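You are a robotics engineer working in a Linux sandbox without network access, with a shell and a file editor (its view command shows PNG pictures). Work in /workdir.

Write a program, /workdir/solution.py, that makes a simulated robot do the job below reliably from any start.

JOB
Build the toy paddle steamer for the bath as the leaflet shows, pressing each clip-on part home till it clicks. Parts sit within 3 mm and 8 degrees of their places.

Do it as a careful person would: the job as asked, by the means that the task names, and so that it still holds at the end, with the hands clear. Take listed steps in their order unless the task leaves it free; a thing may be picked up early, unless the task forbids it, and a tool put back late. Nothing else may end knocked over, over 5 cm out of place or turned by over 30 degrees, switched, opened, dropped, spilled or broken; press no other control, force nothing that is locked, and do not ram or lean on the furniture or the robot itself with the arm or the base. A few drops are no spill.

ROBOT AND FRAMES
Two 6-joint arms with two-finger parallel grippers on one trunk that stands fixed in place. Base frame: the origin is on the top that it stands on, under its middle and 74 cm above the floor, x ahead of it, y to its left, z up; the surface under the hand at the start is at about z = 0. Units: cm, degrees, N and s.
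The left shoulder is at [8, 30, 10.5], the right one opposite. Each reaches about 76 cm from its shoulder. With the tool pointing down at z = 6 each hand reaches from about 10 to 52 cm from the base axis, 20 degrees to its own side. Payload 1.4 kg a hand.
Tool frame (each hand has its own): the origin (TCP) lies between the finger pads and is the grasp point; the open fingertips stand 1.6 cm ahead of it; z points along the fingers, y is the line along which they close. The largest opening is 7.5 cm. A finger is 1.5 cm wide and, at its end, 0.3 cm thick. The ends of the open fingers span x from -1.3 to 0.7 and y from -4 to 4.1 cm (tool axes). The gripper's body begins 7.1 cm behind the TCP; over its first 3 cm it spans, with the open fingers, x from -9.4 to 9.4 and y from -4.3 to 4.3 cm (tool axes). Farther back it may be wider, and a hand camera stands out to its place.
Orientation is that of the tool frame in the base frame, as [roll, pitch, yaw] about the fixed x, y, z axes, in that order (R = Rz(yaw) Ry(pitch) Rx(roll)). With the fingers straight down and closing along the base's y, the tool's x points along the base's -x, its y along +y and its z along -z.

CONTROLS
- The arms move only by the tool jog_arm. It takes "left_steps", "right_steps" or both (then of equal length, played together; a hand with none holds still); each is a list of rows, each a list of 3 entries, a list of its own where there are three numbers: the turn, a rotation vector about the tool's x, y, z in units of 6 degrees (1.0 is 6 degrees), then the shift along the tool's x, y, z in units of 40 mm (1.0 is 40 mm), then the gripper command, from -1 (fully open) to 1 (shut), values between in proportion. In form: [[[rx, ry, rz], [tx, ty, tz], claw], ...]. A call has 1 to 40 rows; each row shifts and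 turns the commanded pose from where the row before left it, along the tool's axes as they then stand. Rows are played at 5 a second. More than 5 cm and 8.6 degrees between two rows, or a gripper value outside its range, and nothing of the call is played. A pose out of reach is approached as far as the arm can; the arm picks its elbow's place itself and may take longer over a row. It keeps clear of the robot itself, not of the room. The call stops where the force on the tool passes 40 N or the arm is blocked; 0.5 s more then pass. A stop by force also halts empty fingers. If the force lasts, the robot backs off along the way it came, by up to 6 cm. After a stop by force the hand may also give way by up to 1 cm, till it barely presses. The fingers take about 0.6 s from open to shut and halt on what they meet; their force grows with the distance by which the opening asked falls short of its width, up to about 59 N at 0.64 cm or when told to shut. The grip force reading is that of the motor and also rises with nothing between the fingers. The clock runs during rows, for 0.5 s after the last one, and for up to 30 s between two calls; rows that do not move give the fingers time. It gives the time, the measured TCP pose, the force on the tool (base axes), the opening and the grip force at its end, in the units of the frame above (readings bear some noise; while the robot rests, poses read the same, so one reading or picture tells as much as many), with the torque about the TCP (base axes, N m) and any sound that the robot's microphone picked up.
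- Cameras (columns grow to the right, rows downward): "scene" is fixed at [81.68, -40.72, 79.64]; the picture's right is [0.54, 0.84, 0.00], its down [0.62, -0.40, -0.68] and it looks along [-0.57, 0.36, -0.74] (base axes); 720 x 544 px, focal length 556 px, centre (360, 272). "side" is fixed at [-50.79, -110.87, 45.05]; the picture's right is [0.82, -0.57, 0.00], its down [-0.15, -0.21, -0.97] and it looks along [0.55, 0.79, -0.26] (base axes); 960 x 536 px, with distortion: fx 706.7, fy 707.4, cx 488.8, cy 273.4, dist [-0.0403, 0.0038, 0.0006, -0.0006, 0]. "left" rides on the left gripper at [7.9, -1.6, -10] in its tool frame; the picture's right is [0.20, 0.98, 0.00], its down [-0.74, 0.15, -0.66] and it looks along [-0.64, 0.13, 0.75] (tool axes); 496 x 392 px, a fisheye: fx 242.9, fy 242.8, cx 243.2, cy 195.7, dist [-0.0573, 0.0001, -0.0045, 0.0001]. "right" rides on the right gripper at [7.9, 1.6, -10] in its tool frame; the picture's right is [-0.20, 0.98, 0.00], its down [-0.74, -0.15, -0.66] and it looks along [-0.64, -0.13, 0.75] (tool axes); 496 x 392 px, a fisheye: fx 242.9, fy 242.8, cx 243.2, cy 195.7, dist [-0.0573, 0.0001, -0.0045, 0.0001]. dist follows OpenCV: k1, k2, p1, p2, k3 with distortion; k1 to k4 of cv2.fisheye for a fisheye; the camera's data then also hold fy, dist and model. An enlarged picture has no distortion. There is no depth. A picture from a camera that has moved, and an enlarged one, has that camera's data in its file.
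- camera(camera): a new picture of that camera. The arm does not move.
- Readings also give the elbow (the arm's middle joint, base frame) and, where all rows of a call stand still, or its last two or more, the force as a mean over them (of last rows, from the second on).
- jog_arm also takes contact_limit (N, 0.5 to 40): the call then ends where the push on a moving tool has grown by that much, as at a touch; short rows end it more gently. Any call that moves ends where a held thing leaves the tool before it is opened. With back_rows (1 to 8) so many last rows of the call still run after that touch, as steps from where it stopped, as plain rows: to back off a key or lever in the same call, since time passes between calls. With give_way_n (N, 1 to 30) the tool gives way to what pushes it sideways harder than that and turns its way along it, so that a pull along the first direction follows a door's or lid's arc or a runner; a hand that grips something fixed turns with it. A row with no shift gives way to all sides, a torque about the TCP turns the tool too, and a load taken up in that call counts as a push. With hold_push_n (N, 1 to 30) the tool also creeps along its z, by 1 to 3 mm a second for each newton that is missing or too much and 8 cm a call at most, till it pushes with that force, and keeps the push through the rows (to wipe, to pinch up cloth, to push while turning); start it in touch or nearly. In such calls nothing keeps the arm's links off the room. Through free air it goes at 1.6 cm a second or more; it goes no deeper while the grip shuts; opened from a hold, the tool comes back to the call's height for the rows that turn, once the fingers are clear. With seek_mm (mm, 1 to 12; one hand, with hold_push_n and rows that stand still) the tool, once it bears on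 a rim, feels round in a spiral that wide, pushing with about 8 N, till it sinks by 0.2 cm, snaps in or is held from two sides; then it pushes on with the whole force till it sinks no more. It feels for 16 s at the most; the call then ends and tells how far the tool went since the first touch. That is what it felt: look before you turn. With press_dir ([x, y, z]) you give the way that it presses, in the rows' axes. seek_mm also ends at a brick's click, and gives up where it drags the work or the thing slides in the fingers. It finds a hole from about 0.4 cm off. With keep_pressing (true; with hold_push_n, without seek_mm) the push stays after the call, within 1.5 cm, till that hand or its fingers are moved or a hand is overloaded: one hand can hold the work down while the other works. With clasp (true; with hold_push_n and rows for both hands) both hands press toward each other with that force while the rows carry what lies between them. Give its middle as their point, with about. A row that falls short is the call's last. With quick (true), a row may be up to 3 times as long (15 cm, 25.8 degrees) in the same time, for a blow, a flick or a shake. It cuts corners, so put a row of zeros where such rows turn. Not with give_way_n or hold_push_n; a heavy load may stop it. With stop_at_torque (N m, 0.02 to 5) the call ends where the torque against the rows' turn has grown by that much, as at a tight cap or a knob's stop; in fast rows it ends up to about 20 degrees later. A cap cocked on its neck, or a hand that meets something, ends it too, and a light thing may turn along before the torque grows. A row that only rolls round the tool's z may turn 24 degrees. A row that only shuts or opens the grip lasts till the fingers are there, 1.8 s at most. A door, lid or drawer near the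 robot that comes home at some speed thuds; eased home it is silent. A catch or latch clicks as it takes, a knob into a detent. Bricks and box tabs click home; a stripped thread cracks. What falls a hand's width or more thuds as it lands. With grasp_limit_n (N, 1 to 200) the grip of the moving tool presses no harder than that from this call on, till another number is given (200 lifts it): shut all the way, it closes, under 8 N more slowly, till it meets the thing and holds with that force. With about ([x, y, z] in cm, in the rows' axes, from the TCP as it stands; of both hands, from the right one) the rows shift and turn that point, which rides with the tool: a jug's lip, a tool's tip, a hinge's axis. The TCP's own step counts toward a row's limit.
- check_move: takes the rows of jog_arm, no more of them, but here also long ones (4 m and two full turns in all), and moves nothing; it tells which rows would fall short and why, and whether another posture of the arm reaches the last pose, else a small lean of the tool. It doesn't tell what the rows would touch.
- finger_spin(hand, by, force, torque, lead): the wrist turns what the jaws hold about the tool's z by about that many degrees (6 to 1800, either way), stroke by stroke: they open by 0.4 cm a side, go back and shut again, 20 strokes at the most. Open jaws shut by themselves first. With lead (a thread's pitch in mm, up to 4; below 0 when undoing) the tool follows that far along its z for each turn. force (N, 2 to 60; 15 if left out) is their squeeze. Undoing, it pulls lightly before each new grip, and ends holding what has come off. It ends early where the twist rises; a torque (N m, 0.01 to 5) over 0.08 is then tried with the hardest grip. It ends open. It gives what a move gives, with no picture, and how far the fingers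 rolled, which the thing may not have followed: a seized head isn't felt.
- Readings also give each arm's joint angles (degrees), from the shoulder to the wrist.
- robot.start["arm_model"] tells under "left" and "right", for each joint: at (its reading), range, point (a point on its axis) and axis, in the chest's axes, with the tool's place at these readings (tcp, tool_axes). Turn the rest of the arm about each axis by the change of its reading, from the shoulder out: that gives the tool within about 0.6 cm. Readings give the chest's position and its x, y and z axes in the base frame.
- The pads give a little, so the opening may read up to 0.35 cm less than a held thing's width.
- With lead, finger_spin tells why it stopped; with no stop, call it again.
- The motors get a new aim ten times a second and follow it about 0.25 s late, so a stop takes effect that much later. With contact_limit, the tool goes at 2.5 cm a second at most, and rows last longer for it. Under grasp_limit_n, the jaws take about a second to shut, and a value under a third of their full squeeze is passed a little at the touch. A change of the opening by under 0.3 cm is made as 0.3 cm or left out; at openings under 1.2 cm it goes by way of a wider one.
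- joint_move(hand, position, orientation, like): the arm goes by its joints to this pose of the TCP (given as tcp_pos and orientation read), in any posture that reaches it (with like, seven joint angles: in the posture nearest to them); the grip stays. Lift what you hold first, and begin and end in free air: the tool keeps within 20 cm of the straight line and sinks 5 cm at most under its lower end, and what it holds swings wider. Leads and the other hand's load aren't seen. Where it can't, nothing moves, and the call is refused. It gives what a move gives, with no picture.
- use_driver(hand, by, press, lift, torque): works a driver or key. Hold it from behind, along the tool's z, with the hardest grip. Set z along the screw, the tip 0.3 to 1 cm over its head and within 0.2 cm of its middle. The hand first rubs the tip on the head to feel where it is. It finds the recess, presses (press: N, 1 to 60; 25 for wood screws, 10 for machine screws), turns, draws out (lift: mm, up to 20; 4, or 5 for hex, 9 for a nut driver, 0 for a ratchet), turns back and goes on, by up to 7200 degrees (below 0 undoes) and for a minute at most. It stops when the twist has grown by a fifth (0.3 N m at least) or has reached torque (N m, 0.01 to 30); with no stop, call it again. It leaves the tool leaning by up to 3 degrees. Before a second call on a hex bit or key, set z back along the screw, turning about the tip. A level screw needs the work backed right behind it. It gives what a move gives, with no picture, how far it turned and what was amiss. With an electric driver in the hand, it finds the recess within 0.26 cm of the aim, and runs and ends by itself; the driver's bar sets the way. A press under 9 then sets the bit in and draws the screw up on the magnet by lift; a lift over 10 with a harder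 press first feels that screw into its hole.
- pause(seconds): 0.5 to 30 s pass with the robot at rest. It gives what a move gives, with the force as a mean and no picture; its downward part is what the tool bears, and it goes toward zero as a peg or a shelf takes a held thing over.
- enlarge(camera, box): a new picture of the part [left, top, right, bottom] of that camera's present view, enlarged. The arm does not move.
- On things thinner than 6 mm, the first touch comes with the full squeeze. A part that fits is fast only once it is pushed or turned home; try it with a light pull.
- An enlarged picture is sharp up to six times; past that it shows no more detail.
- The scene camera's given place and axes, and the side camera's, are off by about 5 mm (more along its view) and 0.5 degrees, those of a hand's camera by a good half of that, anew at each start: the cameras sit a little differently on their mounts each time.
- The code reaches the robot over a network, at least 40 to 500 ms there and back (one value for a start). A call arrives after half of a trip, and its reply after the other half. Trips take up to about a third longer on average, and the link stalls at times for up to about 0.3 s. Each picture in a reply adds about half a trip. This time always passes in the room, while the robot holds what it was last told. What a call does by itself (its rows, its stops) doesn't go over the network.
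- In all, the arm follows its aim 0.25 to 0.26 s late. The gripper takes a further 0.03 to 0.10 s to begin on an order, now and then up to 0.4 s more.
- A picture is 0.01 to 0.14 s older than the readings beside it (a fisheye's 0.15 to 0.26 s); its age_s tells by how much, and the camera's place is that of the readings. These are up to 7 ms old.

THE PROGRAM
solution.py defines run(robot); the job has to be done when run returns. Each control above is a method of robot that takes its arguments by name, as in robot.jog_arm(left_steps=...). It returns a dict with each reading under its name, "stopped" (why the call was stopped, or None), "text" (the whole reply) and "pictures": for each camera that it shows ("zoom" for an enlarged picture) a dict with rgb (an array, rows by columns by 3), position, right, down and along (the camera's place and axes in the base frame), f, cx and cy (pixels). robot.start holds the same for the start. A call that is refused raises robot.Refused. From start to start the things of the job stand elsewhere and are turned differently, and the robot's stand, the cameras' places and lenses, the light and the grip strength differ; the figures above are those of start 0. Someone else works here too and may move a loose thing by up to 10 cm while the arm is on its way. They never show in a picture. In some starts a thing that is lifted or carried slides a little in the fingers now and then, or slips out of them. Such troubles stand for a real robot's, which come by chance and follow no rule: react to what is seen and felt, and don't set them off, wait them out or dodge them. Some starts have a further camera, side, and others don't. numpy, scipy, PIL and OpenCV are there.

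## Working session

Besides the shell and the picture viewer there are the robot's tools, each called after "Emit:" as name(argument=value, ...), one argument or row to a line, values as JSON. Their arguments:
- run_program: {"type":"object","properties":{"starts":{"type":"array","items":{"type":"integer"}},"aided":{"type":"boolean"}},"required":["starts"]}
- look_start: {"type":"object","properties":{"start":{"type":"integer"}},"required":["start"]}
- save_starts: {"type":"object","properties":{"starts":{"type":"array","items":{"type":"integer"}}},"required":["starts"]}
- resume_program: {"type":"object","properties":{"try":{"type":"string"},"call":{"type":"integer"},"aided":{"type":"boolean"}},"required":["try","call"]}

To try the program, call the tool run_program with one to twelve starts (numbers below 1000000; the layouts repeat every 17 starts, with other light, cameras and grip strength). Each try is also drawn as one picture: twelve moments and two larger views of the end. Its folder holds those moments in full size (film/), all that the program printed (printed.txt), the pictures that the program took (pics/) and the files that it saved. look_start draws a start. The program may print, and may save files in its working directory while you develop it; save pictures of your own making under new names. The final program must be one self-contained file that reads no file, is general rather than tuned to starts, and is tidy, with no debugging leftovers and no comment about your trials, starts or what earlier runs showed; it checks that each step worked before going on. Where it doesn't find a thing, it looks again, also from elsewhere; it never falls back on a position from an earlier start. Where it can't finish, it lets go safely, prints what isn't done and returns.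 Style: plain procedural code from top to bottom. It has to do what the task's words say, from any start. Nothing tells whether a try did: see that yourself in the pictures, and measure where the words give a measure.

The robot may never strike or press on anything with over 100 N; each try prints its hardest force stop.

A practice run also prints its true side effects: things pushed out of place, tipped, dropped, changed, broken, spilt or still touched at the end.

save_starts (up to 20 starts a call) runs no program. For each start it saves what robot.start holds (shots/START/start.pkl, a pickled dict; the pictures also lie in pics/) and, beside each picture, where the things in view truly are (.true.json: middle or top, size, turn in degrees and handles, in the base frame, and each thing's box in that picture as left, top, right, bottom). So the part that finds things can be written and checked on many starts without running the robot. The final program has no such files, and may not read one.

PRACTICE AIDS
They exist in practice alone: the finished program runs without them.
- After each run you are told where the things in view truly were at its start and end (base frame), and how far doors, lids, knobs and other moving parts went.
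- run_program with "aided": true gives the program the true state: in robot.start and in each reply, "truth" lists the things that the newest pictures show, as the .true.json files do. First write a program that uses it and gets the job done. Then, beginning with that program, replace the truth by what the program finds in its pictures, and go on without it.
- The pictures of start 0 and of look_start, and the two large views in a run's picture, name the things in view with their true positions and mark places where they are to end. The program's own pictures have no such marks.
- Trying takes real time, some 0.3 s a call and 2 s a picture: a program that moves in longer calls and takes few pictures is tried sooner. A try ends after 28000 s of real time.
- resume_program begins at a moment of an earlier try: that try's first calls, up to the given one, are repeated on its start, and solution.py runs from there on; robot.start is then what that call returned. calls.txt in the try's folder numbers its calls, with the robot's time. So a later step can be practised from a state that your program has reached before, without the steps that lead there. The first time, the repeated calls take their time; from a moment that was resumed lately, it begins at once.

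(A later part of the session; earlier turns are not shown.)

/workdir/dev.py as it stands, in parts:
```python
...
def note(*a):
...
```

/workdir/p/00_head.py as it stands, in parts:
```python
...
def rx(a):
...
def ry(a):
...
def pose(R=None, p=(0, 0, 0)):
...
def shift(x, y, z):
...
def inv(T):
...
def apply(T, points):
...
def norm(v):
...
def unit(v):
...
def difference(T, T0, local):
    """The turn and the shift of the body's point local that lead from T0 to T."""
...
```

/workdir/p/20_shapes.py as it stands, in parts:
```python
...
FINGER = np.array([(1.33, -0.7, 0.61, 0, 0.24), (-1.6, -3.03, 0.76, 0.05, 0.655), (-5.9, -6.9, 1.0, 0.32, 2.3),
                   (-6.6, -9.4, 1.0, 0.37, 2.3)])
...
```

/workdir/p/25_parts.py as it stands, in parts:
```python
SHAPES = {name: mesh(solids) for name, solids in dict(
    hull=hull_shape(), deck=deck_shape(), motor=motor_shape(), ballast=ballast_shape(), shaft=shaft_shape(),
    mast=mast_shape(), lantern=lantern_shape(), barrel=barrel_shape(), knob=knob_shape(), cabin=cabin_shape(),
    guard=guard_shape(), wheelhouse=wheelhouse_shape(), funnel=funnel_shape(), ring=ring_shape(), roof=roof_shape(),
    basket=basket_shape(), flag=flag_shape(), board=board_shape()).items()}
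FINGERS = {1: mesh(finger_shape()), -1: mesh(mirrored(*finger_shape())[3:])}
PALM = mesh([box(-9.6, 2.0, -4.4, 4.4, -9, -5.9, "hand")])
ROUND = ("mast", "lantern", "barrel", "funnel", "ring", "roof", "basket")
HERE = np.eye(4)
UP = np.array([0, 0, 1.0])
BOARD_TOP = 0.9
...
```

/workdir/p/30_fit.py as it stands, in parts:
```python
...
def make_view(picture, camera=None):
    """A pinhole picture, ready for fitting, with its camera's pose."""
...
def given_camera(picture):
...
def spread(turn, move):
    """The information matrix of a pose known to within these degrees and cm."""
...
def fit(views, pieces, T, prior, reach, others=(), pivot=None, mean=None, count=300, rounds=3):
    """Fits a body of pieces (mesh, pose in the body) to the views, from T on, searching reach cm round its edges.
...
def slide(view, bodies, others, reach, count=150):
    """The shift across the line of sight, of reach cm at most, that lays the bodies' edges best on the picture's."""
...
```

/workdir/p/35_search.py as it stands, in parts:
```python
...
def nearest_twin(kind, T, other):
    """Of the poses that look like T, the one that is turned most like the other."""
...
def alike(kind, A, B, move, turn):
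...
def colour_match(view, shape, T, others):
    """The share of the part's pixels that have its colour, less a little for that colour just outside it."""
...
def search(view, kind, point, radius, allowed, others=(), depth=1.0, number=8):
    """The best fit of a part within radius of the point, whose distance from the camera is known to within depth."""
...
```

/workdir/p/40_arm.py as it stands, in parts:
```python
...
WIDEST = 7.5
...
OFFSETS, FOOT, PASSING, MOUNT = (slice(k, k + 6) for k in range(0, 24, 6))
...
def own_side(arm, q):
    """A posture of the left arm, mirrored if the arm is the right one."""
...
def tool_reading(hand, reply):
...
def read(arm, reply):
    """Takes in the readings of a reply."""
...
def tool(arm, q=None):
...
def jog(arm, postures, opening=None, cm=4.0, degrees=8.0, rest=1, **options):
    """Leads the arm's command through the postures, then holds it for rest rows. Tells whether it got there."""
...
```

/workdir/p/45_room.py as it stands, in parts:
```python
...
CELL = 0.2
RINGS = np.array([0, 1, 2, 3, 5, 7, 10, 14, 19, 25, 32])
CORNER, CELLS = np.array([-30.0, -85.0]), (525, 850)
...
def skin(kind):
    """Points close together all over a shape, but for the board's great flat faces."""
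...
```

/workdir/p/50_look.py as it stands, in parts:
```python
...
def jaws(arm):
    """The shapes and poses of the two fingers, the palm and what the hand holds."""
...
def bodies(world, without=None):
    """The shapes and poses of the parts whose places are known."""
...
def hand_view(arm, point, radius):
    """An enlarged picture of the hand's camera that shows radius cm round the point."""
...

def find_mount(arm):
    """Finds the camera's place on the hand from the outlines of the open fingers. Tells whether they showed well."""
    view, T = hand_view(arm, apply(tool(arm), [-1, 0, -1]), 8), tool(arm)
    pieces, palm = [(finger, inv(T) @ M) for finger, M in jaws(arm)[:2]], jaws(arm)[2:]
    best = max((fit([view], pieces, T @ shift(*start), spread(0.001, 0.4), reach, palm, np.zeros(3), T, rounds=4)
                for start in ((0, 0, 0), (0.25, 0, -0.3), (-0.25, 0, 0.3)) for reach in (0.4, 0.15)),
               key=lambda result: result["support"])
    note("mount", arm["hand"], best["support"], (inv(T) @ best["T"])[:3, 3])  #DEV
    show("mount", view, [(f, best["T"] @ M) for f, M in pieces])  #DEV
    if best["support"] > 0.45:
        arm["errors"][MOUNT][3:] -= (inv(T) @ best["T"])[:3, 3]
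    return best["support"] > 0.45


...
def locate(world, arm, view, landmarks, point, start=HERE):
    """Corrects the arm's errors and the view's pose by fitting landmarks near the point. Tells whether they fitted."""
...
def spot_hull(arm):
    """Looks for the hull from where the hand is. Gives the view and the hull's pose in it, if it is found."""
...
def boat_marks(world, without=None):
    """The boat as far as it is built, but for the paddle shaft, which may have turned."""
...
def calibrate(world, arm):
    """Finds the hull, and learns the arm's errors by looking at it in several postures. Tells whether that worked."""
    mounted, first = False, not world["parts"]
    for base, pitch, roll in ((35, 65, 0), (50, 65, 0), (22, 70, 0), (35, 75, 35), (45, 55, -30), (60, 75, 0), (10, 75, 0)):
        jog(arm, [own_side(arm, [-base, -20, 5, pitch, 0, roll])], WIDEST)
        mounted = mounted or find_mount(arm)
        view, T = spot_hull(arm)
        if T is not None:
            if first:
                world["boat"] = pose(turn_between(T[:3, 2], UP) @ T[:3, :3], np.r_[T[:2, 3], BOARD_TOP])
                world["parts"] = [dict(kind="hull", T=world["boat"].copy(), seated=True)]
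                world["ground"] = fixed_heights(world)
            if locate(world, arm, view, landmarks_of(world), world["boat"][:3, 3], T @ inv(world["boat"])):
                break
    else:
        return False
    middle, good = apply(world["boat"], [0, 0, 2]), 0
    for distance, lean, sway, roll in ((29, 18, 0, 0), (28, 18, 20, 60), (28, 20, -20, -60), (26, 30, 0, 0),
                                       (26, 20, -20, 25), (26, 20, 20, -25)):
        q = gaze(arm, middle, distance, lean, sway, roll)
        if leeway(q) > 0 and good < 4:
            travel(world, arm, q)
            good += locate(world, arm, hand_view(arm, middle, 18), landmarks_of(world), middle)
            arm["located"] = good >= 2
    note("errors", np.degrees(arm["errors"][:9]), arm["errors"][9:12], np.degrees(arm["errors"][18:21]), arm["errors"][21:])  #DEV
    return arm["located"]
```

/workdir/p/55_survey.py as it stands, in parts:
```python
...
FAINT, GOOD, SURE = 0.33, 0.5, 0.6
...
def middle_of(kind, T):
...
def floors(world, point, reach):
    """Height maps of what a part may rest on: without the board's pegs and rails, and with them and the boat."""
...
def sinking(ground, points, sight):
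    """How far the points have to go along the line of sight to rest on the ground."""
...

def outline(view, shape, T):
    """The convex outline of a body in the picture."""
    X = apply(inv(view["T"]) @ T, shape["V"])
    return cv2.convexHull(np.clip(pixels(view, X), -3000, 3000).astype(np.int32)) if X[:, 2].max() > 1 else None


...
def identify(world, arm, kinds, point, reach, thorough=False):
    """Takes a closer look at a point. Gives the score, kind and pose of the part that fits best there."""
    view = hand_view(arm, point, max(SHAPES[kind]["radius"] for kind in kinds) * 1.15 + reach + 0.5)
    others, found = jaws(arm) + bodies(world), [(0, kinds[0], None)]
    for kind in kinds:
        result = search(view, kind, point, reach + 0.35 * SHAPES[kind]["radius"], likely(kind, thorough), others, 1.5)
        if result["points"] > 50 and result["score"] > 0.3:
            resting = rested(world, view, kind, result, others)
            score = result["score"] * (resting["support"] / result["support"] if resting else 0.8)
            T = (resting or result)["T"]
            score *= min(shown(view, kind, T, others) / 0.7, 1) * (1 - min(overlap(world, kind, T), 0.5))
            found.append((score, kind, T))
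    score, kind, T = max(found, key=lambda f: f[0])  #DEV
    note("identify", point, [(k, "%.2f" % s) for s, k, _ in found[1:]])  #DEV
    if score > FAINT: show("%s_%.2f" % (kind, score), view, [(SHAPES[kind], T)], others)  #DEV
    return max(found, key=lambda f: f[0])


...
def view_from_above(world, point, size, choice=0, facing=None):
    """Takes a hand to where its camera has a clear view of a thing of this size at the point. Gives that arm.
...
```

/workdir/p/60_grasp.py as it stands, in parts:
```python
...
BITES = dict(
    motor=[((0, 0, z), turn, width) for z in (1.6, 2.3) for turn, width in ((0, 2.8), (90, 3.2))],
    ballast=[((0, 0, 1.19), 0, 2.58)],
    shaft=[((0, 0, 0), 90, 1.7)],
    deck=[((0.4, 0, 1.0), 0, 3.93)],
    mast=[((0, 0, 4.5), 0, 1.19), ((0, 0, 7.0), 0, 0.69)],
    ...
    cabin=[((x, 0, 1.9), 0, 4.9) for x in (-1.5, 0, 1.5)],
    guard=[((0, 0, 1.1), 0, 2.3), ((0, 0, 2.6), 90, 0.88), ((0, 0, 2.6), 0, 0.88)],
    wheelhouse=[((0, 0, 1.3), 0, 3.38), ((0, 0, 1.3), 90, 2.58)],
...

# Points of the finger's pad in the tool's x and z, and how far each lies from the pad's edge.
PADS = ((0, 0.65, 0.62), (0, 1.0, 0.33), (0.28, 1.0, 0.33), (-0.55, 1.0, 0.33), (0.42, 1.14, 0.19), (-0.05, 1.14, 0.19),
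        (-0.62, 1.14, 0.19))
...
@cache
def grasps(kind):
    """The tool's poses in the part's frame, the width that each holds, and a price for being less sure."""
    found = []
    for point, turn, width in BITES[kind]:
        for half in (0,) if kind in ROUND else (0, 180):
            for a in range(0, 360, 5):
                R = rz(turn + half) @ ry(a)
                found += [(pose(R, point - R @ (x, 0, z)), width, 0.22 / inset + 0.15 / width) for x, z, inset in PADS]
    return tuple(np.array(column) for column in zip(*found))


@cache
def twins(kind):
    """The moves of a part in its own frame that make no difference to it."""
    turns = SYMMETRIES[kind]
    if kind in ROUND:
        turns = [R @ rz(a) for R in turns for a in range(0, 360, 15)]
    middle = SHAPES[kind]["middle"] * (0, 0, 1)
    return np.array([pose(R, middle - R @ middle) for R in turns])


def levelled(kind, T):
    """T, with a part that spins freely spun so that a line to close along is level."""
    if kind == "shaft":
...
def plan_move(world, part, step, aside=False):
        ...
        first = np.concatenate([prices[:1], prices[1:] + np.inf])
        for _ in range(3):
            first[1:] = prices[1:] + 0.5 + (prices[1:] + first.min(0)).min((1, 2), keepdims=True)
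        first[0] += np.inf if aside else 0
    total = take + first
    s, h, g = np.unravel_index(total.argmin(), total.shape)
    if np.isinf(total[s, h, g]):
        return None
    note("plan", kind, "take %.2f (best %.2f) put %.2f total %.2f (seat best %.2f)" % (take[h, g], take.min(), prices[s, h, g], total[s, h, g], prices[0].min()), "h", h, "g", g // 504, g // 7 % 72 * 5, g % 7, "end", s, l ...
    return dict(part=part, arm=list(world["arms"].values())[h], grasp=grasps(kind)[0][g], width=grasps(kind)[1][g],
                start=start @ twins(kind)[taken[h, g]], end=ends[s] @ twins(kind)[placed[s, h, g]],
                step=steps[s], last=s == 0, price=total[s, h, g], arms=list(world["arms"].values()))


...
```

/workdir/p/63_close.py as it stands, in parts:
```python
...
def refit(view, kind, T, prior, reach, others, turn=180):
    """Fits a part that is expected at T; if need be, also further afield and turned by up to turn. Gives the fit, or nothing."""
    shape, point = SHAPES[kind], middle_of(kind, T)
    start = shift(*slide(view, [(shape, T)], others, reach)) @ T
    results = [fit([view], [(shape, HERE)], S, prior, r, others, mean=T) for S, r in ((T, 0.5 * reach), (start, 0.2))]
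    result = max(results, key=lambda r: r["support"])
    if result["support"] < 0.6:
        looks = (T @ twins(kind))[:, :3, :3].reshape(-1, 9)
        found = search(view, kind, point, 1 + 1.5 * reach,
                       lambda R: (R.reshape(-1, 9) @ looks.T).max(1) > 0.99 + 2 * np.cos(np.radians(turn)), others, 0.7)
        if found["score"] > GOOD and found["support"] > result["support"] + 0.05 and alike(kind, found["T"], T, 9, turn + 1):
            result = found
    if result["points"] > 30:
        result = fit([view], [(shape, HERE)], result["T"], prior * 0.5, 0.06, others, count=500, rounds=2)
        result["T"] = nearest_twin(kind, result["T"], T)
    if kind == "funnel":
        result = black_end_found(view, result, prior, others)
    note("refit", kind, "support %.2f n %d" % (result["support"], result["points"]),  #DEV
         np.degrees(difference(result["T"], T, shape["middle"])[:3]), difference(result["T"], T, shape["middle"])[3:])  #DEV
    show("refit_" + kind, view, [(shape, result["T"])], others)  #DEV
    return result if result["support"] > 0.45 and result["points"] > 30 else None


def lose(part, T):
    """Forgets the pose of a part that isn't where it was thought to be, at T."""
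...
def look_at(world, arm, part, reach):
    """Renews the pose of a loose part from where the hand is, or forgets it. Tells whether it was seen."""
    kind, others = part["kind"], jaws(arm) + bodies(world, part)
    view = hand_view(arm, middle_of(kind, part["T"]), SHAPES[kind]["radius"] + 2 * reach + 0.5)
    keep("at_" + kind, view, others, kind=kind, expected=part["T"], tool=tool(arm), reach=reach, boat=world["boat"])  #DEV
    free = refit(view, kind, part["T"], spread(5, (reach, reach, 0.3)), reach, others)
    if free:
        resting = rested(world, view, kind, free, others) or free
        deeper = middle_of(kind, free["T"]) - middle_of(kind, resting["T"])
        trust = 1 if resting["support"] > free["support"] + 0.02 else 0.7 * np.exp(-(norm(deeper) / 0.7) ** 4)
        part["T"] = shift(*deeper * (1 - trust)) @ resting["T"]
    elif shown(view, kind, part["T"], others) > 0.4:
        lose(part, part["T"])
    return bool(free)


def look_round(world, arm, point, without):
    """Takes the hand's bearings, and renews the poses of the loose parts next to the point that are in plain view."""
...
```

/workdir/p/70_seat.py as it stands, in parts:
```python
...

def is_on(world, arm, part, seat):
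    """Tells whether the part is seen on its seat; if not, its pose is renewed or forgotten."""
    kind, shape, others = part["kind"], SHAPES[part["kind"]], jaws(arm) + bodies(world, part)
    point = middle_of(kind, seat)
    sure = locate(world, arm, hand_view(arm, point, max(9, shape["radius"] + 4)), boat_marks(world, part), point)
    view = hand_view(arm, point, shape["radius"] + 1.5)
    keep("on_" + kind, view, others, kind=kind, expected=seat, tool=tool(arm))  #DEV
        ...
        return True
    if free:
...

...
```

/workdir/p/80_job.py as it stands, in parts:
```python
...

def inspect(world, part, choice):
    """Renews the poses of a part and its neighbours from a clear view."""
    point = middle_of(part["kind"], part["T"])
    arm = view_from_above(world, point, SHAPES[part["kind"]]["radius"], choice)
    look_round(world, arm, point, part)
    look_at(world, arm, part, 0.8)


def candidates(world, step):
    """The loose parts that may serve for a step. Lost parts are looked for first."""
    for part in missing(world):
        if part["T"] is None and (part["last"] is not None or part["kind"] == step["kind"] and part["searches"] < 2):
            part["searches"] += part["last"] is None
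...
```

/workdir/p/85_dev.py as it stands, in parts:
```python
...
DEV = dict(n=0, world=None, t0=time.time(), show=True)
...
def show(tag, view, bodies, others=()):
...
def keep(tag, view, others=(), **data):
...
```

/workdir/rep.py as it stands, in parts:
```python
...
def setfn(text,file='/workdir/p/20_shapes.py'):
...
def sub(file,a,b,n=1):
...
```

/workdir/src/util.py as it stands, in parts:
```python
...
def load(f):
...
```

```bash
cd /workdir; cat > t37.py <<'EOF'
from dev import *
def cases():
    for d in sorted(glob.glob('runs/0[12][0159]_start*')):
        if not os.path.exists(d+'/log.txt'): continue
        for l in open(d+'/log.txt'):
            m=re.search(r'#(\d+) c\d+ mount (\w+) ([\d.]+)',l)
            if m:
                n=int(m.group(1));f=d+'/pics/%03d_zoom.png'%(n+1)
                if os.path.exists(f): yield d,m.group(2),float(m.group(3)),load(f)
def new(view,T,pieces,palm):
    point=apply(T,[-1,0,-1]);sight=unit(point-view['T'][:3,3]);res=[]
    for deeper in (0,-0.5,0.5,-1.0,1.0):
        S=shift(*deeper*sight)@T
        for S in (S,shift(*slide(view,[(f,S@M) for f,M in pieces],palm,0.7))@S):
            res.append(fit([view],pieces,S,spread(0.001,0.4),0.15,palm,np.zeros(3),T,rounds=3))
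    return res
if __name__=='__main__':
  ims=[]
  for d,hand,old,p in cases():
    s=1 if hand=='right' else -1
    C=pose(np.array([[-.2*s,.98,0],[-.74,-.15*s,-.66],[-.64,-.13*s,.75]]).T,(7.9,1.6*s,-10))
    st=pickle.load(open(glob.glob('shots/%d/start.pkl'%int(d.split('start')[1]))[0],'rb'))
    C=inv(tool_reading(hand,st))@given_camera(st['pictures'][hand])
    view=make_view(p,C);T=HERE
    pieces=[(f,shift(0,side*7.49/2,0)) for side,f in FINGERS.items()];palm=[(PALM,T)]
    t=time.time();res=new(view,T,pieces,palm);b=max(res,key=lambda r:r['support'])
    print(d,hand,old,'new %.2f'%b['support'],b['T'][:3,3],np.array([r['support'] for r in res]),'%.1f'%(time.time()-t))
EOF
python t37.py
```

```text
runs/019_start0 left 0.68 new 0.67 [-0.    0.21 -0.23] [0.34 0.67 0.35 0.67 0.57 0.52 0.37 0.59 0.49 0.42] 0.2
runs/019_start0 right 0.72 new 0.00 [0. 0. 0.] [0. 0. 0. 0. 0. 0. 0. 0. 0. 0.] 0.0
runs/019_start2 left 0.72 new 0.72 [-0.43  0.3   0.51] [0.46 0.47 0.35 0.45 0.42 0.69 0.36 0.51 0.69 0.72] 0.2
runs/019_start2 right 0.72 new 0.00 [0. 0. 0.] [0. 0. 0. 0. 0. 0. 0. 0. 0. 0.] 0.0
runs/019_start3 left 0.68 new 0.67 [ 0.13 -0.07  0.21] [0.62 0.67 0.61 0.58 0.45 0.59 0.48 0.6  0.37 0.48] 0.2
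runs/020_start1 left 0.73 new 0.74 [ 0.39  0.04 -0.57] [0.43 0.72 0.74 0.74 0.21 0.44 0.32 0.73 0.22 0.42] 0.2
runs/020_start4 left 0.73 new 0.72 [ 0.06  0.22 -0.28] [0.7  0.72 0.38 0.71 0.5  0.6  0.39 0.68 0.51 0.52] 0.2
runs/020_start4 right 0.67 new 0.41 [-0.39 -0.18  0.63] [0.35 0.35 0.36 0.34 0.36 0.4  0.27 0.34 0.4  0.41] 0.3
runs/020_start5 left 0.7 new 0.71 [ 0.28 -0.17  0.1 ] [0.45 0.71 0.68 0.68 0.36 0.45 0.52 0.69 0.31 0.44] 0.2
runs/020_start5 right 0.73 new 0.37 [-0.01 -0.2  -0.71] [0.31 0.29 0.35 0.37 0.3  0.29 0.3  0.36 0.3  0.3 ] 0.3
runs/020_start6 left 0.74 new 0.77 [-0.16  0.1  -0.02] [0.73 0.75 0.39 0.75 0.77 0.77 0.34 0.47 0.53 0.46] 0.2
runs/020_start6 right 0.77 new 0.00 [0. 0. 0.] [0. 0. 0. 0. 0. 0. 0. 0. 0. 0.] 0.0
runs/020_start7 left 0.68 new 0.67 [ 0.24 -0.01 -0.15] [0.65 0.65 0.64 0.67 0.22 0.54 0.32 0.53 0.28 0.46] 0.3
runs/020_start7 right 0.67 new 0.00 [0. 0. 0.] [0. 0. 0. 0. 0. 0. 0. 0. 0. 0.] 0.0
runs/020_start8 left 0.53 new 0.82 [ 0.52 -0.52 -1.04] [0.51 0.47 0.29 0.81 0.54 0.52 0.34 0.82 0.55 0.59] 0.4
runs/020_start8 right 0.74 new 0.38 [0.12 0.03 0.08] [0.38 0.   0.3  0.   0.   0.   0.26 0.   0.   0.  ] 0.1
runs/020_start9 left 0.71 new 0.70 [ 0.16  0.13 -0.1 ] [0.7  0.69 0.5  0.67 0.35 0.5  0.52 0.43 0.26 0.46] 0.3
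runs/020_start9 right 0.72 new 0.40 [-0.74 -0.9   0.39] [0.34 0.33 0.38 0.29 0.33 0.33 0.33 0.3  0.23 0.4 ] 0.2
runs/021_start10 left 0.71 new 0.69 [-0.19  0.28  0.43] [0.46 0.61 0.56 0.47 0.47 0.69 0.37 0.41 0.39 0.65] 0.2
runs/021_start10 right 0.72 new 0.00 [0. 0. 0.] [0. 0. 0. 0. 0. 0. 0. 0. 0. 0.] 0.0
runs/021_start11 left 0.75 new 0.74 [-0.07  0.23  0.08] [0.68 0.7  0.4  0.7  0.69 0.74 0.36 0.57 0.53 0.61] 0.2
runs/021_start12 left 0.76 new 0.71 [-0.17  0.43  0.13] [0.35 0.69 0.36 0.71 0.29 0.71 0.41 0.48 0.51 0.63] 0.2
runs/021_start12 right 0.76 new 0.24 [ 1.31 -0.56  0.08] [0.01 0.21 0.02 0.24 0.04 0.13 0.02 0.23 0.05 0.  ] 0.1
runs/021_start13 left 0.73 new 0.73 [ 0.19 -0.17 -0.03] [0.7  0.71 0.73 0.72 0.43 0.67 0.51 0.7  0.41 0.52] 0.2
runs/021_start13 right 0.75 new 0.00 [0. 0. 0.] [0. 0. 0. 0. 0. 0. 0. 0. 0. 0.] 0.0
runs/021_start14 left 0.77 new 0.76 [-0.18 -0.11  0.15] [0.75 0.76 0.51 0.75 0.45 0.75 0.2  0.4  0.5  0.51] 0.2
runs/021_start15 left 0.67 new 0.73 [-0.19  0.44  0.32] [0.43 0.63 0.49 0.46 0.32 0.73 0.36 0.51 0.5  0.6 ] 0.2
runs/021_start15 right 0.77 new 0.35 [-0.29  0.25 -0.28] [0.32 0.35 0.35 0.34 0.32 0.3  0.34 0.32 0.29 0.29] 0.3
runs/021_start16 left 0.73 new 0.71 [0.09 0.05 0.05] [0.7  0.71 0.69 0.68 0.43 0.66 0.34 0.7  0.26 0.42] 0.2
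runs/021_start16 right 0.69 new 0.14 [ 0.23 -0.16  0.07] [0.11 0.12 0.14 0.11 0.08 0.13 0.13 0.13 0.05 0.11] 0.1
runs/025_start1 left 0.74 new 0.74 [ 0.39  0.05 -0.57] [0.4  0.66 0.72 0.74 0.19 0.39 0.72 0.71 0.23 0.43] 0.2
runs/025_start10 left 0.73 new 0.73 [-0.19  0.28  0.43] [0.47 0.59 0.49 0.49 0.51 0.73 0.41 0.53 0.39 0.68] 0.2
runs/025_start4 left 0.73 new 0.72 [ 0.08  0.23 -0.28] [0.69 0.72 0.37 0.71 0.53 0.61 0.34 0.68 0.5  0.51] 0.4
runs/025_start4 right 0.66 new 0.25 [-0.57  0.09 -0.28] [0.22 0.24 0.22 0.22 0.22 0.25 0.2  0.24 0.21 0.24] 0.4
runs/025_start7 left 0.67 new 0.66 [ 0.21 -0.01 -0.08] [0.65 0.66 0.65 0.65 0.42 0.53 0.42 0.53 0.29 0.39] 0.3
runs/025_start7 right 0.66 new 0.00 [0. 0. 0.] [0. 0. 0. 0. 0. 0. 0. 0. 0. 0.] 0.0
runs/025_start9 left 0.7 new 0.69 [ 0.16  0.13 -0.1 ] [0.67 0.69 0.48 0.68 0.32 0.51 0.46 0.42 0.27 0.47] 0.5
runs/029_start1 left 0.74 new 0.74 [ 0.39  0.04 -0.57] [0.42 0.72 0.71 0.71 0.24 0.4  0.74 0.71 0.24 0.41] 0.3
runs/029_start3 left 0.68 new 0.65 [ 0.14 -0.07  0.2 ] [0.62 0.65 0.59 0.56 0.44 0.59 0.43 0.6  0.35 0.49] 0.4
runs/029_start6 left 0.75 new 0.76 [-0.15  0.1  -0.09] [0.75 0.73 0.36 0.76 0.73 0.73 0.33 0.47 0.54 0.45] 0.4
runs/029_start6 right 0.76 new 0.37 [-0.67 -0.51  0.72] [0.32 0.31 0.3  0.32 0.31 0.31 0.28 0.32 0.28 0.37] 0.4
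runs/029_start8 left 0.53 new 0.82 [ 0.52 -0.52 -1.04] [0.52 0.45 0.25 0.68 0.53 0.5  0.34 0.82 0.56 0.56] 0.4
runs/029_start9 left 0.69 new 0.68 [ 0.16  0.13 -0.1 ] [0.68 0.68 0.49 0.68 0.3  0.5  0.53 0.47 0.3  0.46] 0.3
```

```bash
cd /workdir; cat pn.sh; cat pics.py; cat lg.sh; cat sm.py; ls runs/029_start8/pics | sed -n 9,60p | tr '\n' ' '; sed -n 50,60p runs/029_start8/calls.txt
```

```text
#!/bin/bash
# pn.sh RUN from to pattern: picture numbers between two call numbers
awk -v a=$2 -v b=$3 '{n=substr($2,2)+0} n>=a && n<=b && $4=="pic"' runs/$1/log.txt | grep "$4" | awk '{printf "%s ", $5}'
# pics.py RUN n1 n2 ... [-c cols] [-s size]: sheet of debug pictures -> v/s.jpg
import sys,glob,cv2,numpy as np
a=sys.argv[1:];cols=4;size=400
if '-c' in a: i=a.index('-c');cols=int(a[i+1]);del a[i:i+2]
if '-s' in a: i=a.index('-s');size=int(a[i+1]);del a[i:i+2]
ims=[];run=None
for x in a:
    if '_' in x: run=glob.glob('/workdir/runs/*'+x)[-1];continue
    for n in (range(int(x.split('-')[0]),int(x.split('-')[1])+1) if '-' in x else [int(x)]):
        for f in glob.glob(run+'/d/%03d_*.jpg'%n):
            im=cv2.resize(cv2.imread(f),(size,size),interpolation=cv2.INTER_AREA);t=f.split('/')[-1][:-4]
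            cv2.putText(im,t,(3,14),0,.45,(0,0,0),3);cv2.putText(im,t,(3,14),0,.45,(0,255,255),1);ims.append(im)
while len(ims)%cols and len(ims)>cols: ims.append(0*ims[0])
cv2.imwrite('/workdir/v/s.jpg',np.vstack([np.hstack(ims[i:i+cols]) for i in range(0,len(ims),cols)]),[1,88])
#!/bin/bash
# lg.sh RUN from to [extra -v pattern]
f=$(ls -d runs/*$1 | tail -1)/log.txt
awk -v a=${2:-0} -v b=${3:-99999} '$1+0>=a && $1+0<=b' $f | grep -v "z of: .[-0-9., ]*.\".$\|ODD jog_arm [0-9]* ..stops so far[^,]*, the hardest at [0-9]* N.. ..stops so far.. None\|  pic \|rested\|candidate\|travel.*short 0\|travel.*short [1-9]${4:+\|$4}" | sed -E 's/ c[0-9]+ / /; s/\[ +/[/g; s/  +/ /g' | cut -c1-${W:-170}
# sm.py RUN [starts]: one line per step
import sys,glob,re
for d in sorted(glob.glob('/workdir/runs/%s_start*'%sys.argv[1]),key=lambda d:int(d.split('start')[1])):
    if sys.argv[2:] and d.split('start')[1] not in sys.argv[2:]: continue
    print('==',d.split('/')[-1]);cur=None;out=[]
    for l in open(d+'/log.txt'):
        m=re.match(r'\s*([\d.]+) #(\d+) c\d+ (.*)',l)
        if not m: continue
        t,n,x=float(m[1]),int(m[2]),m[3].strip()
        if x.startswith('STEP'): cur=['%d %s:'%(t,x.split()[2])];out.append(cur)
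        if cur is None: continue
        if x.startswith('plan '): w=x.split();cur.append(('P' if w[1] in cur[0] else 'p'+w[1][:4])+'%.0f'%float(w[9])+('' if ' end 0 ' in x else 's'))
        elif x.startswith('MISS'): cur.append('m')
        elif x.startswith('SEEK'): cur.append('S')
        elif x.startswith('DROPPED'): cur.append('DROP')
        elif x.startswith('PUSH'): cur.append('PUSH')
        elif x.startswith('TRAVEL CUT'): cur.append('cut')
        elif x.startswith('allowed?') and 'short' in x: cur.append('na')
        elif x.startswith('LOST'): cur.append('LOST-'+x.split()[1][:4])
        elif x.startswith('BLOCKED'): cur.append('BLK')
        elif x.startswith('NO PLAN'): cur.append('NP')
        elif x.startswith('PUT BACK'): cur.append('PB')
        elif x.startswith('closed'): cur.append('g' if abs(float(x.split()[2])-float(x.split()[4]))<.35 else 'G!')
        elif x.startswith('IS ON'): cur.append('on?')
        elif x.startswith('press plan'): cur.append('PRESS')
        elif x.startswith('RESULT'): cur.append('OK' if x.split()[2]=='True' else 'FAIL')
        elif x.startswith('Traceback'): cur.append('CRASH')
        elif x.startswith('ODD'):
            if 'snap' in x: cur.append('SNAP')
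            if 'pop' in x and 'heard: pop' in x: cur.append('POP')
            if 'out of reach' in x: cur.append('oor')
            if 'thud' in x: cur.append('THUD')
            if 'passed its limit' in x or 'blocked' in x: cur.append('STOP@%d'%t)
            if 'left the tool' in x: cur.append('SLIP')
    for c in out:
        s=' '.join(c)
        if not re.fullmatch(r'\d+ \w+: (P\d+s? )+g (SNAP )?on\? OK',s): print('  ',s[:200])
005_zoom.json 005_zoom.png 006_zoom.json 006_zoom.png 007_zoom.json 007_zoom.png 009_zoom.json 009_zoom.png 012_zoom.json 012_zoom.png 014_zoom.json 014_zoom.png 017_zoom.json 017_zoom.png 020_zoom.json 020_zoom.png 021_zoom.json 021_zoom.png 022_zoom.json 022_zoom.png 023_zoom.json 023_zoom.png 024_zoom.json 024_zoom.png 025_zoom.json 025_zoom.png 026_zoom.json 026_zoom.png 027_zoom.json 027_zoom.png 028_zoom.json 028_zoom.png 029_zoom.json 029_zoom.png 031_zoom.json 031_zoom.png 032_zoom.json 032_zoom.png 033_zoom.json 033_zoom.png 034_zoom.json 034_zoom.png 035_zoom.json 035_zoom.png 036_zoom.json 036_zoom.png 037_zoom.json 037_zoom.png 038_zoom.json 038_zoom.png 039_zoom.json 039_zoom.png 50 46.6 s enlarge
51 49.2 s jog_arm
52 49.5 s enlarge
53 49.8 s enlarge
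54 50.2 s enlarge
55 55.2 s jog_arm
56 59.2 s jog_arm
57 59.6 s enlarge
58 59.8 s enlarge
59 60.0 s enlarge
60 62.1 s jog_arm
```

```bash
cd /workdir; python - <<'EOF'
import re
s=open('t37.py').read()
s=s.replace("""n=int(m.group(1));f=d+'/pics/%03d_zoom.png'%(n+1)
                if os.path.exists(f): yield d,m.group(2),float(m.group(3)),load(f)""","""n=int(m.group(1))
                for k in range(n,n+8):
                    f=d+'/pics/%03d_zoom.png'%k
                    if os.path.exists(f) and abs(load(f)['f']-309)<25 and (load(f)['position'][1]>0)==(m.group(2)=='left') and load(f)['position'][0]<22: yield d,m.group(2),float(m.group(3)),load(f);break""")
s=s.replace("    s=1 if hand","    if hand=='left': continue\n    s=1 if hand")
open('t37.py','w').write(s)
EOF
python t37.py
```

```text
(no output)
```

```bash
cd /workdir; for k in 056 057 058 059 060 061; do cat runs/029_start8/pics/${k}_zoom.json 2>/dev/null; echo $k; done; grep -n "mount\|hull" runs/029_start8/log.txt | head
```

```text
{"position": [10.1, 27.2, 25.28], "right": [0.0678, 0.9973, -0.0273], "down": [0.6783, -0.026, 0.7343], "along": [0.7316, -0.0683, -0.6783], "f": 115.6, "cx": 247.8, "cy": 247.8, "age_s": 0.202}056
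{"position": [10.1, 27.2, 25.28], "right": [0.0675, 0.9973, -0.0273], "down": [0.6784, -0.0258, 0.7342], "along": [0.7316, -0.068, -0.6784], "f": 919.2, "cx": -20.5, "cy": 798.5, "age_s": 0.211}057
058
059
{"position": [6.39, 25.25, 25.37], "right": [0.8073, 0.5896, -0.0243], "down": [0.4203, -0.5456, 0.725], "along": [0.4142, -0.5956, -0.6883], "f": 115.6, "cx": 247.8, "cy": 247.8, "age_s": 0.207}060
{"position": [6.39, 25.25, 25.37], "right": [0.8072, 0.5897, -0.0243], "down": [0.4203, -0.5456, 0.7251], "along": [0.4143, -0.5956, -0.6882], "f": 574.7, "cx": -383.6, "cy": 177.1, "age_s": 0.196}061
4:   6.7 #4 c0 mount left 0.53 [-0.35  0.08  0.23]
5:   6.7 #4 c0    pic 1 mount
6:   6.7 #6 c1 hull 0.75 0.80
7:   6.7 #6 c1    pic 2 hull
165:  59.2 #57 c14 mount right 0.75 [0.2  0.13 0.15]
166:  59.2 #57 c14    pic 35 mount
167:  59.2 #59 c14 hull 0.81 0.84
168:  59.2 #59 c14    pic 36 hull
333: 158.2 #131 c21    settled hull 0.81 n 544 [-0.17  0.19 -0.19] [0.   0.01 0.02]
340: 161.3 #134 c21    settled hull 0.84 n 461 [-0.04  0.05  0.01] [-0. -0.  0.]
```

```bash
cd /workdir; python - <<'EOF'
s=open('t37.py').read()
s=s.replace("for k in range(n,n+8):","for k in range(n,n+30):").replace("abs(load(f)['f']-309)<25 and (load(f)['position'][1]>0)==(m.group(2)=='left') and load(f)['position'][0]<22","(load(f)['position'][1]>-12)==(m.group(2)=='left')")
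open('t37.py','w').write(s)
EOF
python t37.py
```

```text
runs/019_start0 right 0.72 new 0.71 [-0.02 -0.37  0.22] [0.26 0.71 0.37 0.71 0.46 0.69 0.41 0.39 0.3  0.65] 0.3
runs/019_start2 right 0.72 new 0.72 [-0.15 -0.05  0.19] [0.7  0.7  0.29 0.66 0.72 0.64 0.29 0.54 0.37 0.59] 0.3
runs/019_start3 right 0.69 new 0.68 [ 0.01 -0.22  0.52] [0.56 0.68 0.4  0.56 0.31 0.68 0.42 0.44 0.33 0.62] 0.2
runs/020_start1 right 0.77 new 0.77 [ 0.38  0.34 -0.22] [0.36 0.77 0.38 0.77 0.3  0.48 0.55 0.76 0.34 0.51] 0.3
runs/020_start4 right 0.67 new 0.65 [-0.09 -0.08 -0.13] [0.63 0.65 0.26 0.64 0.59 0.56 0.3  0.52 0.31 0.55] 0.2
runs/020_start5 right 0.73 new 0.72 [0.01 0.18 0.63] [0.33 0.51 0.44 0.48 0.34 0.72 0.52 0.5  0.39 0.53] 0.5
runs/020_start6 right 0.77 new 0.76 [-0.18  0.16  0.02] [0.76 0.76 0.48 0.75 0.5  0.74 0.29 0.48 0.51 0.73] 0.4
runs/020_start7 right 0.67 new 0.66 [-0.19  0.21  0.48] [0.53 0.65 0.53 0.53 0.45 0.66 0.51 0.51 0.43 0.57] 0.3
runs/020_start8 right 0.74 new 0.75 [0.21 0.13 0.14] [0.74 0.75 0.74 0.73 0.26 0.75 0.51 0.74 0.2  0.46] 0.2
runs/020_start9 right 0.72 new 0.73 [ 0.03  0.33 -0.01] [0.34 0.71 0.5  0.73 0.52 0.72 0.45 0.54 0.49 0.43] 0.4
runs/021_start10 right 0.72 new 0.72 [ 0.02 -0.02  0.1 ] [0.72 0.72 0.72 0.68 0.72 0.7  0.27 0.52 0.21 0.43] 0.3
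runs/021_start11 right 0.75 new 0.74 [-0.18 -0.02  0.19] [0.73 0.74 0.31 0.45 0.68 0.67 0.29 0.49 0.48 0.52] 0.2
runs/021_start12 right 0.76 new 0.77 [ 0.14  0.45 -0.24] [0.26 0.77 0.22 0.74 0.46 0.71 0.52 0.75 0.46 0.46] 0.2
runs/021_start13 right 0.75 new 0.75 [-0.28  0.41  0.07] [0.28 0.75 0.44 0.74 0.23 0.71 0.27 0.53 0.22 0.51] 0.2
runs/021_start14 right 0.73 new 0.70 [-0.13  0.11  0.43] [0.69 0.7  0.55 0.52 0.7  0.7  0.23 0.54 0.34 0.53] 0.2
runs/021_start15 right 0.77 new 0.77 [-0.37 -0.05  0.26] [0.72 0.76 0.28 0.75 0.76 0.75 0.25 0.48 0.77 0.67] 0.2
runs/021_start16 right 0.69 new 0.69 [ 0.17 -0.11  0.02] [0.68 0.69 0.62 0.67 0.29 0.53 0.46 0.61 0.22 0.45] 0.2
runs/025_start1 right 0.48 new 0.75 [ 0.38  0.34 -0.21] [0.38 0.75 0.38 0.75 0.31 0.46 0.53 0.75 0.32 0.5 ] 0.2
runs/025_start10 right 0.72 new 0.72 [ 0.01 -0.01  0.11] [0.72 0.72 0.68 0.71 0.7  0.69 0.27 0.51 0.24 0.41] 0.2
runs/025_start4 right 0.66 new 0.65 [-0.08 -0.07 -0.22] [0.61 0.64 0.28 0.65 0.55 0.57 0.33 0.59 0.34 0.55] 0.2
runs/025_start7 right 0.66 new 0.67 [-0.19  0.21  0.48] [0.46 0.67 0.48 0.48 0.48 0.66 0.54 0.53 0.47 0.58] 0.2
runs/025_start9 right 0.73 new 0.73 [ 0.03  0.33 -0.02] [0.35 0.73 0.53 0.73 0.44 0.67 0.48 0.54 0.48 0.39] 0.4
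runs/029_start1 right 0.74 new 0.75 [ 0.38  0.34 -0.22] [0.37 0.74 0.36 0.75 0.28 0.47 0.54 0.75 0.34 0.5 ] 0.2
runs/029_start3 right 0.69 new 0.68 [ 0.01 -0.22  0.51] [0.53 0.68 0.41 0.53 0.36 0.68 0.43 0.43 0.32 0.61] 0.2
runs/029_start6 right 0.76 new 0.76 [-0.18  0.16  0.03] [0.76 0.76 0.48 0.75 0.46 0.67 0.28 0.52 0.48 0.67] 0.3
runs/029_start8 right 0.75 new 0.74 [0.21 0.13 0.14] [0.74 0.74 0.73 0.74 0.29 0.73 0.51 0.73 0.2  0.47] 0.2
runs/029_start9 right 0.73 new 0.72 [ 0.03  0.33 -0.02] [0.3  0.72 0.44 0.72 0.44 0.61 0.5  0.52 0.47 0.51] 0.2
```

```bash
cd /workdir; cp -r p p_bak029; cat > e1.py <<'EOF'
from rep import *
setfn('''
def find_mount(arm):
    """Fits the open fingers to the picture. Gives the fit's support, and how far the camera is off its given place."""
    view, T = hand_view(arm, apply(tool(arm), [-1, 0, -1]), 8), tool(arm)
    pieces, palm = [(finger, inv(T) @ M) for finger, M in jaws(arm)[:2]], jaws(arm)[2:]
    starts = [shift(*deeper * unit(T[:3, 3] - view["T"][:3, 3])) @ T for deeper in np.linspace(-1.6, 1.6, 9)]
    starts += [shift(*slide(view, [(finger, S @ M) for finger, M in pieces], palm, 0.9)) @ S for S in starts]
    best = max((fit([view], pieces, S, spread(0.001, 0.4), 0.15, palm, np.zeros(3), T, rounds=4) for S in starts),
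               key=lambda result: result["support"])
    note("mount", arm["hand"], best["support"], (inv(T) @ best["T"])[:3, 3])  #DEV
    show("mount", view, [(f, best["T"] @ M) for f, M in pieces])  #DEV
    return best["support"], -(inv(T) @ best["T"])[:3, 3]
''','/workdir/p/50_look.py')
sub('p/50_look.py','''    mounted, first = False, not world["parts"]
    for base, pitch, roll in ((35, 65, 0), (50, 65, 0), (22, 70, 0), (35, 75, 35), (45, 55, -30), (60, 75, 0), (10, 75, 0)):
        jog(arm, [own_side(arm, [-base, -20, 5, pitch, 0, roll])], WIDEST)
        mounted = mounted or find_mount(arm)
        view, T = spot_hull(arm)
''','''    first, mounts = not world["parts"], [(0.4, arm["errors"][MOUNT][3:])]
    postures = [own_side(arm, [-base, -20, 5, pitch, 0, roll]) for base, pitch, roll in
                ((35, 65, 0), (50, 65, 0), (22, 70, 0), (35, 75, 35), (45, 55, -30), (60, 75, 0), (10, 75, 0))]
    for q in postures:
        if max(support for support, _ in mounts) < 0.6:
            jog(arm, [q], WIDEST)
            mounts.append(find_mount(arm))
    arm["errors"][MOUNT][3:] += max(mounts, key=lambda found: found[0])[1]
    for q in postures:
        jog(arm, [q], WIDEST)
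        view, T = spot_hull(arm)
''')
sub('p/50_look.py','[(0.4, arm["errors"][MOUNT][3:])]','[(0.4, np.zeros(3))]')
sub('p/55_survey.py','''def outline(view, shape, T):''','''def lifted(world, view, kind, T):
    """The pose T, brought nearer along the line of sight where it would sink the part into the table or the board."""
    middle = middle_of(kind, T)
    sight = unit(middle - view["T"][:3, 3])
    ground = cv2.erode(np.minimum(floors(world, middle, 0)[0], BOARD_TOP), np.ones((5, 5), np.uint8))
    return shift(*sight * min(sinking(ground - 0.12, apply(T, SHAPES[kind]["V"]), sight), 0)) @ T


def outline(view, shape, T):''')
sub('p/55_survey.py','''            T = (resting or result)["T"]
''','''            T = lifted(world, view, kind, (resting or result)["T"])
''')
sub('p/63_close.py','''part["T"] = shift(*deeper * (1 - trust)) @ resting["T"]''','''part["T"] = lifted(world, view, kind, shift(*deeper * (1 - trust)) @ resting["T"])''')
sub('p/63_close.py','''        if found["score"] > GOOD and found["support"] > result["support"] + 0.05 and alike(kind, found["T"], T, 9, turn + 1):
            result = found
''','''        if found["score"] > GOOD and alike(kind, found["T"], T, 9, turn + 1):
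            lead = 0.05 if alike(kind, found["T"], T, 9, 35) or result["support"] < 0.45 else 0.12
            result = found if found["support"] > result["support"] + lead else result
''')
setfn('''
def inspect(world, part, choice):
    """Finds the poses of a part and its neighbours anew, from a clear view."""
    kind, before = part["kind"], part["T"]
    point = middle_of(kind, before)
    arm = view_from_above(world, point, SHAPES[kind]["radius"], choice)
    look_round(world, arm, point, part)
    part["T"] = None
    score, _, T = identify(world, arm, [kind], point, 1.2, True)
    part["T"] = T if score > GOOD else before
    look_at(world, arm, part, 0.5)
''','/workdir/p/80_job.py')
setfn('''
def seen_on(world, arm, part, seat):
    """Tells whether the hand's camera shows the part on its seat, and gives the pose that fits best, if one does."""
    kind, shape, others = part["kind"], SHAPES[part["kind"]], jaws(arm) + bodies(world, part)
    point, axis = middle_of(kind, seat), seat[:3, 1 if kind == "shaft" else 2]
    sure = locate(world, arm, hand_view(arm, point, max(9, shape["radius"] + 4)), boat_marks(world, part), point)
    view = hand_view(arm, point, shape["radius"] + 1.5)
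    keep("on_" + kind, view, others, kind=kind, expected=seat, tool=tool(arm))  #DEV
    free = refit(view, kind, seat, spread(4, 0.3), 0.4, others)
    prior = spread(1 + 14 * np.abs(axis), (0.02, 0.02, 0.1))
    near = max((fit([view], [(shape, HERE)], T, prior, 0.2, others, np.zeros(3), seat, 500)
                for T in [seat] + ([free["T"]] if free else [])), key=lambda r: r["support"])
    off = difference(nearest_twin(kind, near["T"], seat), seat, np.zeros(3))
    turn = np.degrees(norm(np.cross(off[:3], axis) if kind == "shaft" else off[:3]))
    colour = colour_match(view, shape, near["T"], others)[0]
    note("IS ON?", kind, "%.2f free %.2f colour %.2f" % (near["support"], free["support"] if free else 0, colour), np.degrees(off[:3]), off[3:], sure, part["fast"])  #DEV
    plain = near["support"] > free["support"] - 0.12 if free else near["support"] + colour > 0.8
    return plain and norm(off[3:] / (0.3, 0.3, 0.4)) < (1 if sure else 1.5) and turn < 7, free and free["T"]


def is_on(world, arm, part, seat):
    """Tells whether the part is on its seat, by a second look if need be; if not, its pose is renewed or forgotten."""
    on, first = seen_on(world, arm, part, seat)
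    if on or part["fast"]:
        return True
    arm = view_from_above(world, middle_of(part["kind"], seat), SHAPES[part["kind"]]["radius"])
    on, second = seen_on(world, arm, part, seat)
    if not on and (first is not None or second is not None):
        part.update(T=first if second is None else second, seated=False)
    elif not on:
        lose(part, seat)
    return on
''','/workdir/p/70_seat.py')
sub('p/45_room.py','RINGS = np.array([0, 1, 2, 3, 5, 7, 10, 14, 19, 25, 32])','RINGS = np.array([0, 1, 2, 3, 5, 7, 9, 11, 14, 17, 20, 25, 32])')
sub('p/60_grasp.py','''((0, 0, 2.6), 90, 0.88), ((0, 0, 2.6), 0, 0.88)],''','''((0, 0, 2.7), 90, 0.88), ((0, 0, 2.7), 0, 0.88)],''')
sub('p/60_grasp.py','''# Points of the finger's pad''','''# Where a lying part may also be pinched between its top and its foot: the point and the width there.
END_BITES = dict(guard=((3.9, 0, 0.39), 0.78), funnel=((0, 0, 2.3), 4.6), lantern=((0, 0, 1.95), 3.9),
                 barrel=((0, 0, 1.3), 2.6), knob=((0, 0, 1.4), 2.8), flag=((0, 0, 1.0), 2.0), basket=((0, 0, 0.75), 1.5))

# Points of the finger's pad''')
setfn('''
def grasps(kind):
    """The tool's poses in the part's frame, the width that each holds, and a price for being less sure.

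    The price also tells how narrowly the closing fingers pass the wider bits of the part.
    """
    bites, found = [(point, rz(turn), width, 0) for point, turn, width in BITES[kind]], []
    if kind in END_BITES:
        bites.append((END_BITES[kind][0], rx(90), END_BITES[kind][1], 1))
    for point, across, width, endwise in bites:
        beside = np.abs((skin(kind) - point) @ across[:, 1]) - width / 2
        wider = skin(kind)[(beside > 0.15) & (beside < 0.6)][:1500]
        for half in (rz(0),) if kind in ROUND else (rz(0), rz(180)):
            for a in range(0, 15 if endwise and kind in ROUND else 360, 5):
                R = across @ half @ ry(a) if endwise else half @ across @ ry(a)
                for x, z, inset in PADS:
                    G = pose(R, point - R @ (x, 0, z))
                    u, _, w = (apply(inv(G), wider) - FINGER[0, 0] * UP).T
                    past = np.max([w, u - FINGER[0, 2] + 0.05 * w, 0.78 * (FINGER[0, 1] - u) + 0.62 * w], 0).min(initial=9)
                    if past > 0.05:
                        found.append((G, width, 0.22 / inset + 0.15 / width + 0.08 / past + 0.6 * endwise))
    return tuple(np.array(column) for column in zip(*found))
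''','/workdir/p/60_grasp.py')
sub('p/60_grasp.py','''"g", g // 504, g // 7 % 72 * 5, g % 7,''','''"g", g, grasps(kind)[1][g],''')
EOF
python e1.py; python - <<'EOF'
s=open('/workdir/p/70_seat.py').read()
# move seen_on before is_on
import re
a=s.index('def seen_on');b=s.find('\n\n\n',a);fn=s[a:b];s=s[:a]+s[b+3:]
i=s.index('def is_on');s=s[:i]+fn+'\n\n\n'+s[i:]
open('/workdir/p/70_seat.py','w').write(s.rstrip('\n')+'\n\n\n')
EOF
python build.py dev; cat t19.py; python - <<'EOF'
import sys;sys.path.insert(0,'/workdir')
from dev import *
for k in BITES:
    t=time.time();G,w,p=grasps(k);print(k,len(G),np.percentile(p,[0,25,50,100]),dict(zip(*np.unique(w,return_counts=True))),'%.1f'%(time.time()-t))
EOF
```

```text
2660 lines
# offline run of the planner: t19.py [layouts] [-k kinds]
from cmp import *
import dev
a=sys.argv[1:];kinds=None
if '-k' in a: kinds=a[a.index('-k')+1].split(',');a=a[:a.index('-k')]
def fixed(s):
    w=W(s);tr=truth(s);P=[];B=[]
    for a_ in w['arms'].values(): a_['world']=w
    for p in w['parts']: p['failed']=0;p['moves']=0
    bad={(2,'ballast'):(36.2,13.4,2.1),(7,'roof'):(49.8,-42.3,1.3),(13,'roof'):(38.2,-55.7,1.7),(15,'roof'):(52,-36.3,1.7)}
    for p in w['parts'][1:]:
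        if (s,p['kind']) in bad: p['T']=shift(*(np.array(bad[s,p['kind']])-SHAPES[p['kind']]['middle']))
        c=middle_of(p['kind'],p['T']);ts=[t for t in tr if NAMES.get(t['name'])==p['kind']]
        t=min(ts,key=lambda t:norm(c-t['centre'])) if ts else None
        if t and norm(c-t['centre'])<5: P.append(p);B.append(t['centre'])
    hx=37.45 if s==0 else 42.45;hy=w['boat'][1,3];hy=np.round((hy+7.5)/5)*5-7.53
    M=w['boat']@inv(pose(rz(-90),(hx,hy,.9)))
    for p,b in zip(P,B): p['T']=shift(*(apply(M,b)-middle_of(p['kind'],p['T'])))@p['T']
    return w
def lean(T): return np.degrees(np.arccos(min(-T[2,2],1)))
txt=['']
def carry(w,m):
    p=m['part'];p['moves']+=1
    txt[0]+='%s%s%.0f(%d>%d)'%('' if p['kind']==txt[1] else '['+p['kind']+']',m['arm']['hand'][0],m['price'],lean(m['start']@m['grasp']),lean(m['end']@m['grasp']))
    p['T']=m['end'];p['seated']=m['last']
dev.carry=carry

dev.inspect=lambda *a: txt.__setitem__(0,txt[0]+'?')
dev.right_side_up=lambda *a: None
if __name__=='__main__':
 for s in [int(x) for x in a] or range(17):
    w=fixed(s);out=[];t0=time.process_time();w['ground']=fixed_heights(w)
    for p in w['parts']: p.update(fast=True,searches=0,last=None)
    for step in LEAFLET:
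        txt[:]=['',step['kind']];part=None
        if not kinds and step['kind'] in ('motor','cabin','guard'): save_from_the_boat(w,step)
        if not kinds or step['kind'] in kinds:
            part=do_step(w,step)
            if not part: txt[0]+='NONE'
        part=part or [p for p in w['parts'] if p['kind']==step['kind'] and not p['seated']][0]
        if 'NONE' in txt[0]: txt[0]+=str(np.round(middle_of(part['kind'],part['T']),0))
        part['T'],part['seated']=seat_of(w,step),True
        if txt[0].count('(')>1 or 'NONE' in txt[0] or '?' in txt[0] or kinds and txt[0]: out.append(step['kind'][:4]+':'+txt[0])
motor 4032 [0.41 0.72 0.73 1.22] {np.float64(2.8): np.int64(2016), np.float64(3.2): np.int64(2016)} 0.2
ballast 1008 [0.42 0.73 0.73 1.22] {np.float64(2.58): np.int64(1008)} 0.0
shaft 396 [0.47 0.79 0.91 2.3 ] {np.float64(1.7): np.int64(396)} 0.1
deck 184 [1.   1.21 1.41 2.75] {np.float64(3.93): np.int64(184)} 0.2
mast 730 [0.52 0.84 1.04 2.46] {np.float64(0.69): np.int64(331), np.float64(1.19): np.int64(399)} 0.1
lantern 883 [0.45 0.76 0.88 2.58] {np.float64(1.37): np.int64(358), np.float64(1.7): np.int64(504), np.float64(3.9): np.int64(21)} 0.1
barrel 1029 [0.45 0.76 0.76 1.82] {np.float64(1.7): np.int64(1008), np.float64(2.6): np.int64(21)} 0.1
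knob 3702 [0.42 0.8  1.22 2.59] {np.float64(0.55): np.int64(376), np.float64(1.2): np.int64(1310), np.float64(2.8): np.int64(2016)} 0.4
cabin 3024 [0.39 0.71 0.71 1.2 ] {np.float64(4.9): np.int64(3024)} 0.1
guard 2037 [0.43 0.74 1.23 3.11] {np.float64(0.78): np.int64(549), np.float64(0.88): np.int64(480), np.float64(2.3): np.int64(1008)} 0.2
wheelhouse 2016 [0.41 0.72 0.73 1.22] {np.float64(2.58): np.int64(1008), np.float64(3.38): np.int64(1008)} 0.1
funnel 1029 [0.44 0.75 0.75 1.8 ] {np.float64(2.05): np.int64(504), np.float64(2.09): np.int64(504), np.float64(4.6): np.int64(21)} 0.0
ring 504 [0.42 0.73 0.73 1.22] {np.float64(2.59): np.int64(504)} 0.0
roof 504 [0.41 0.72 0.72 1.21] {np.float64(3.58): np.int64(504)} 0.0
basket 525 [0.43 0.74 0.74 1.87] {np.float64(1.5): np.int64(21), np.float64(2.28): np.int64(504)} 0.0
flag 4391 [0.47 0.91 1.33 2.84] {np.float64(1.39): np.int64(3383), np.float64(2.0): np.int64(1008)} 0.4
```

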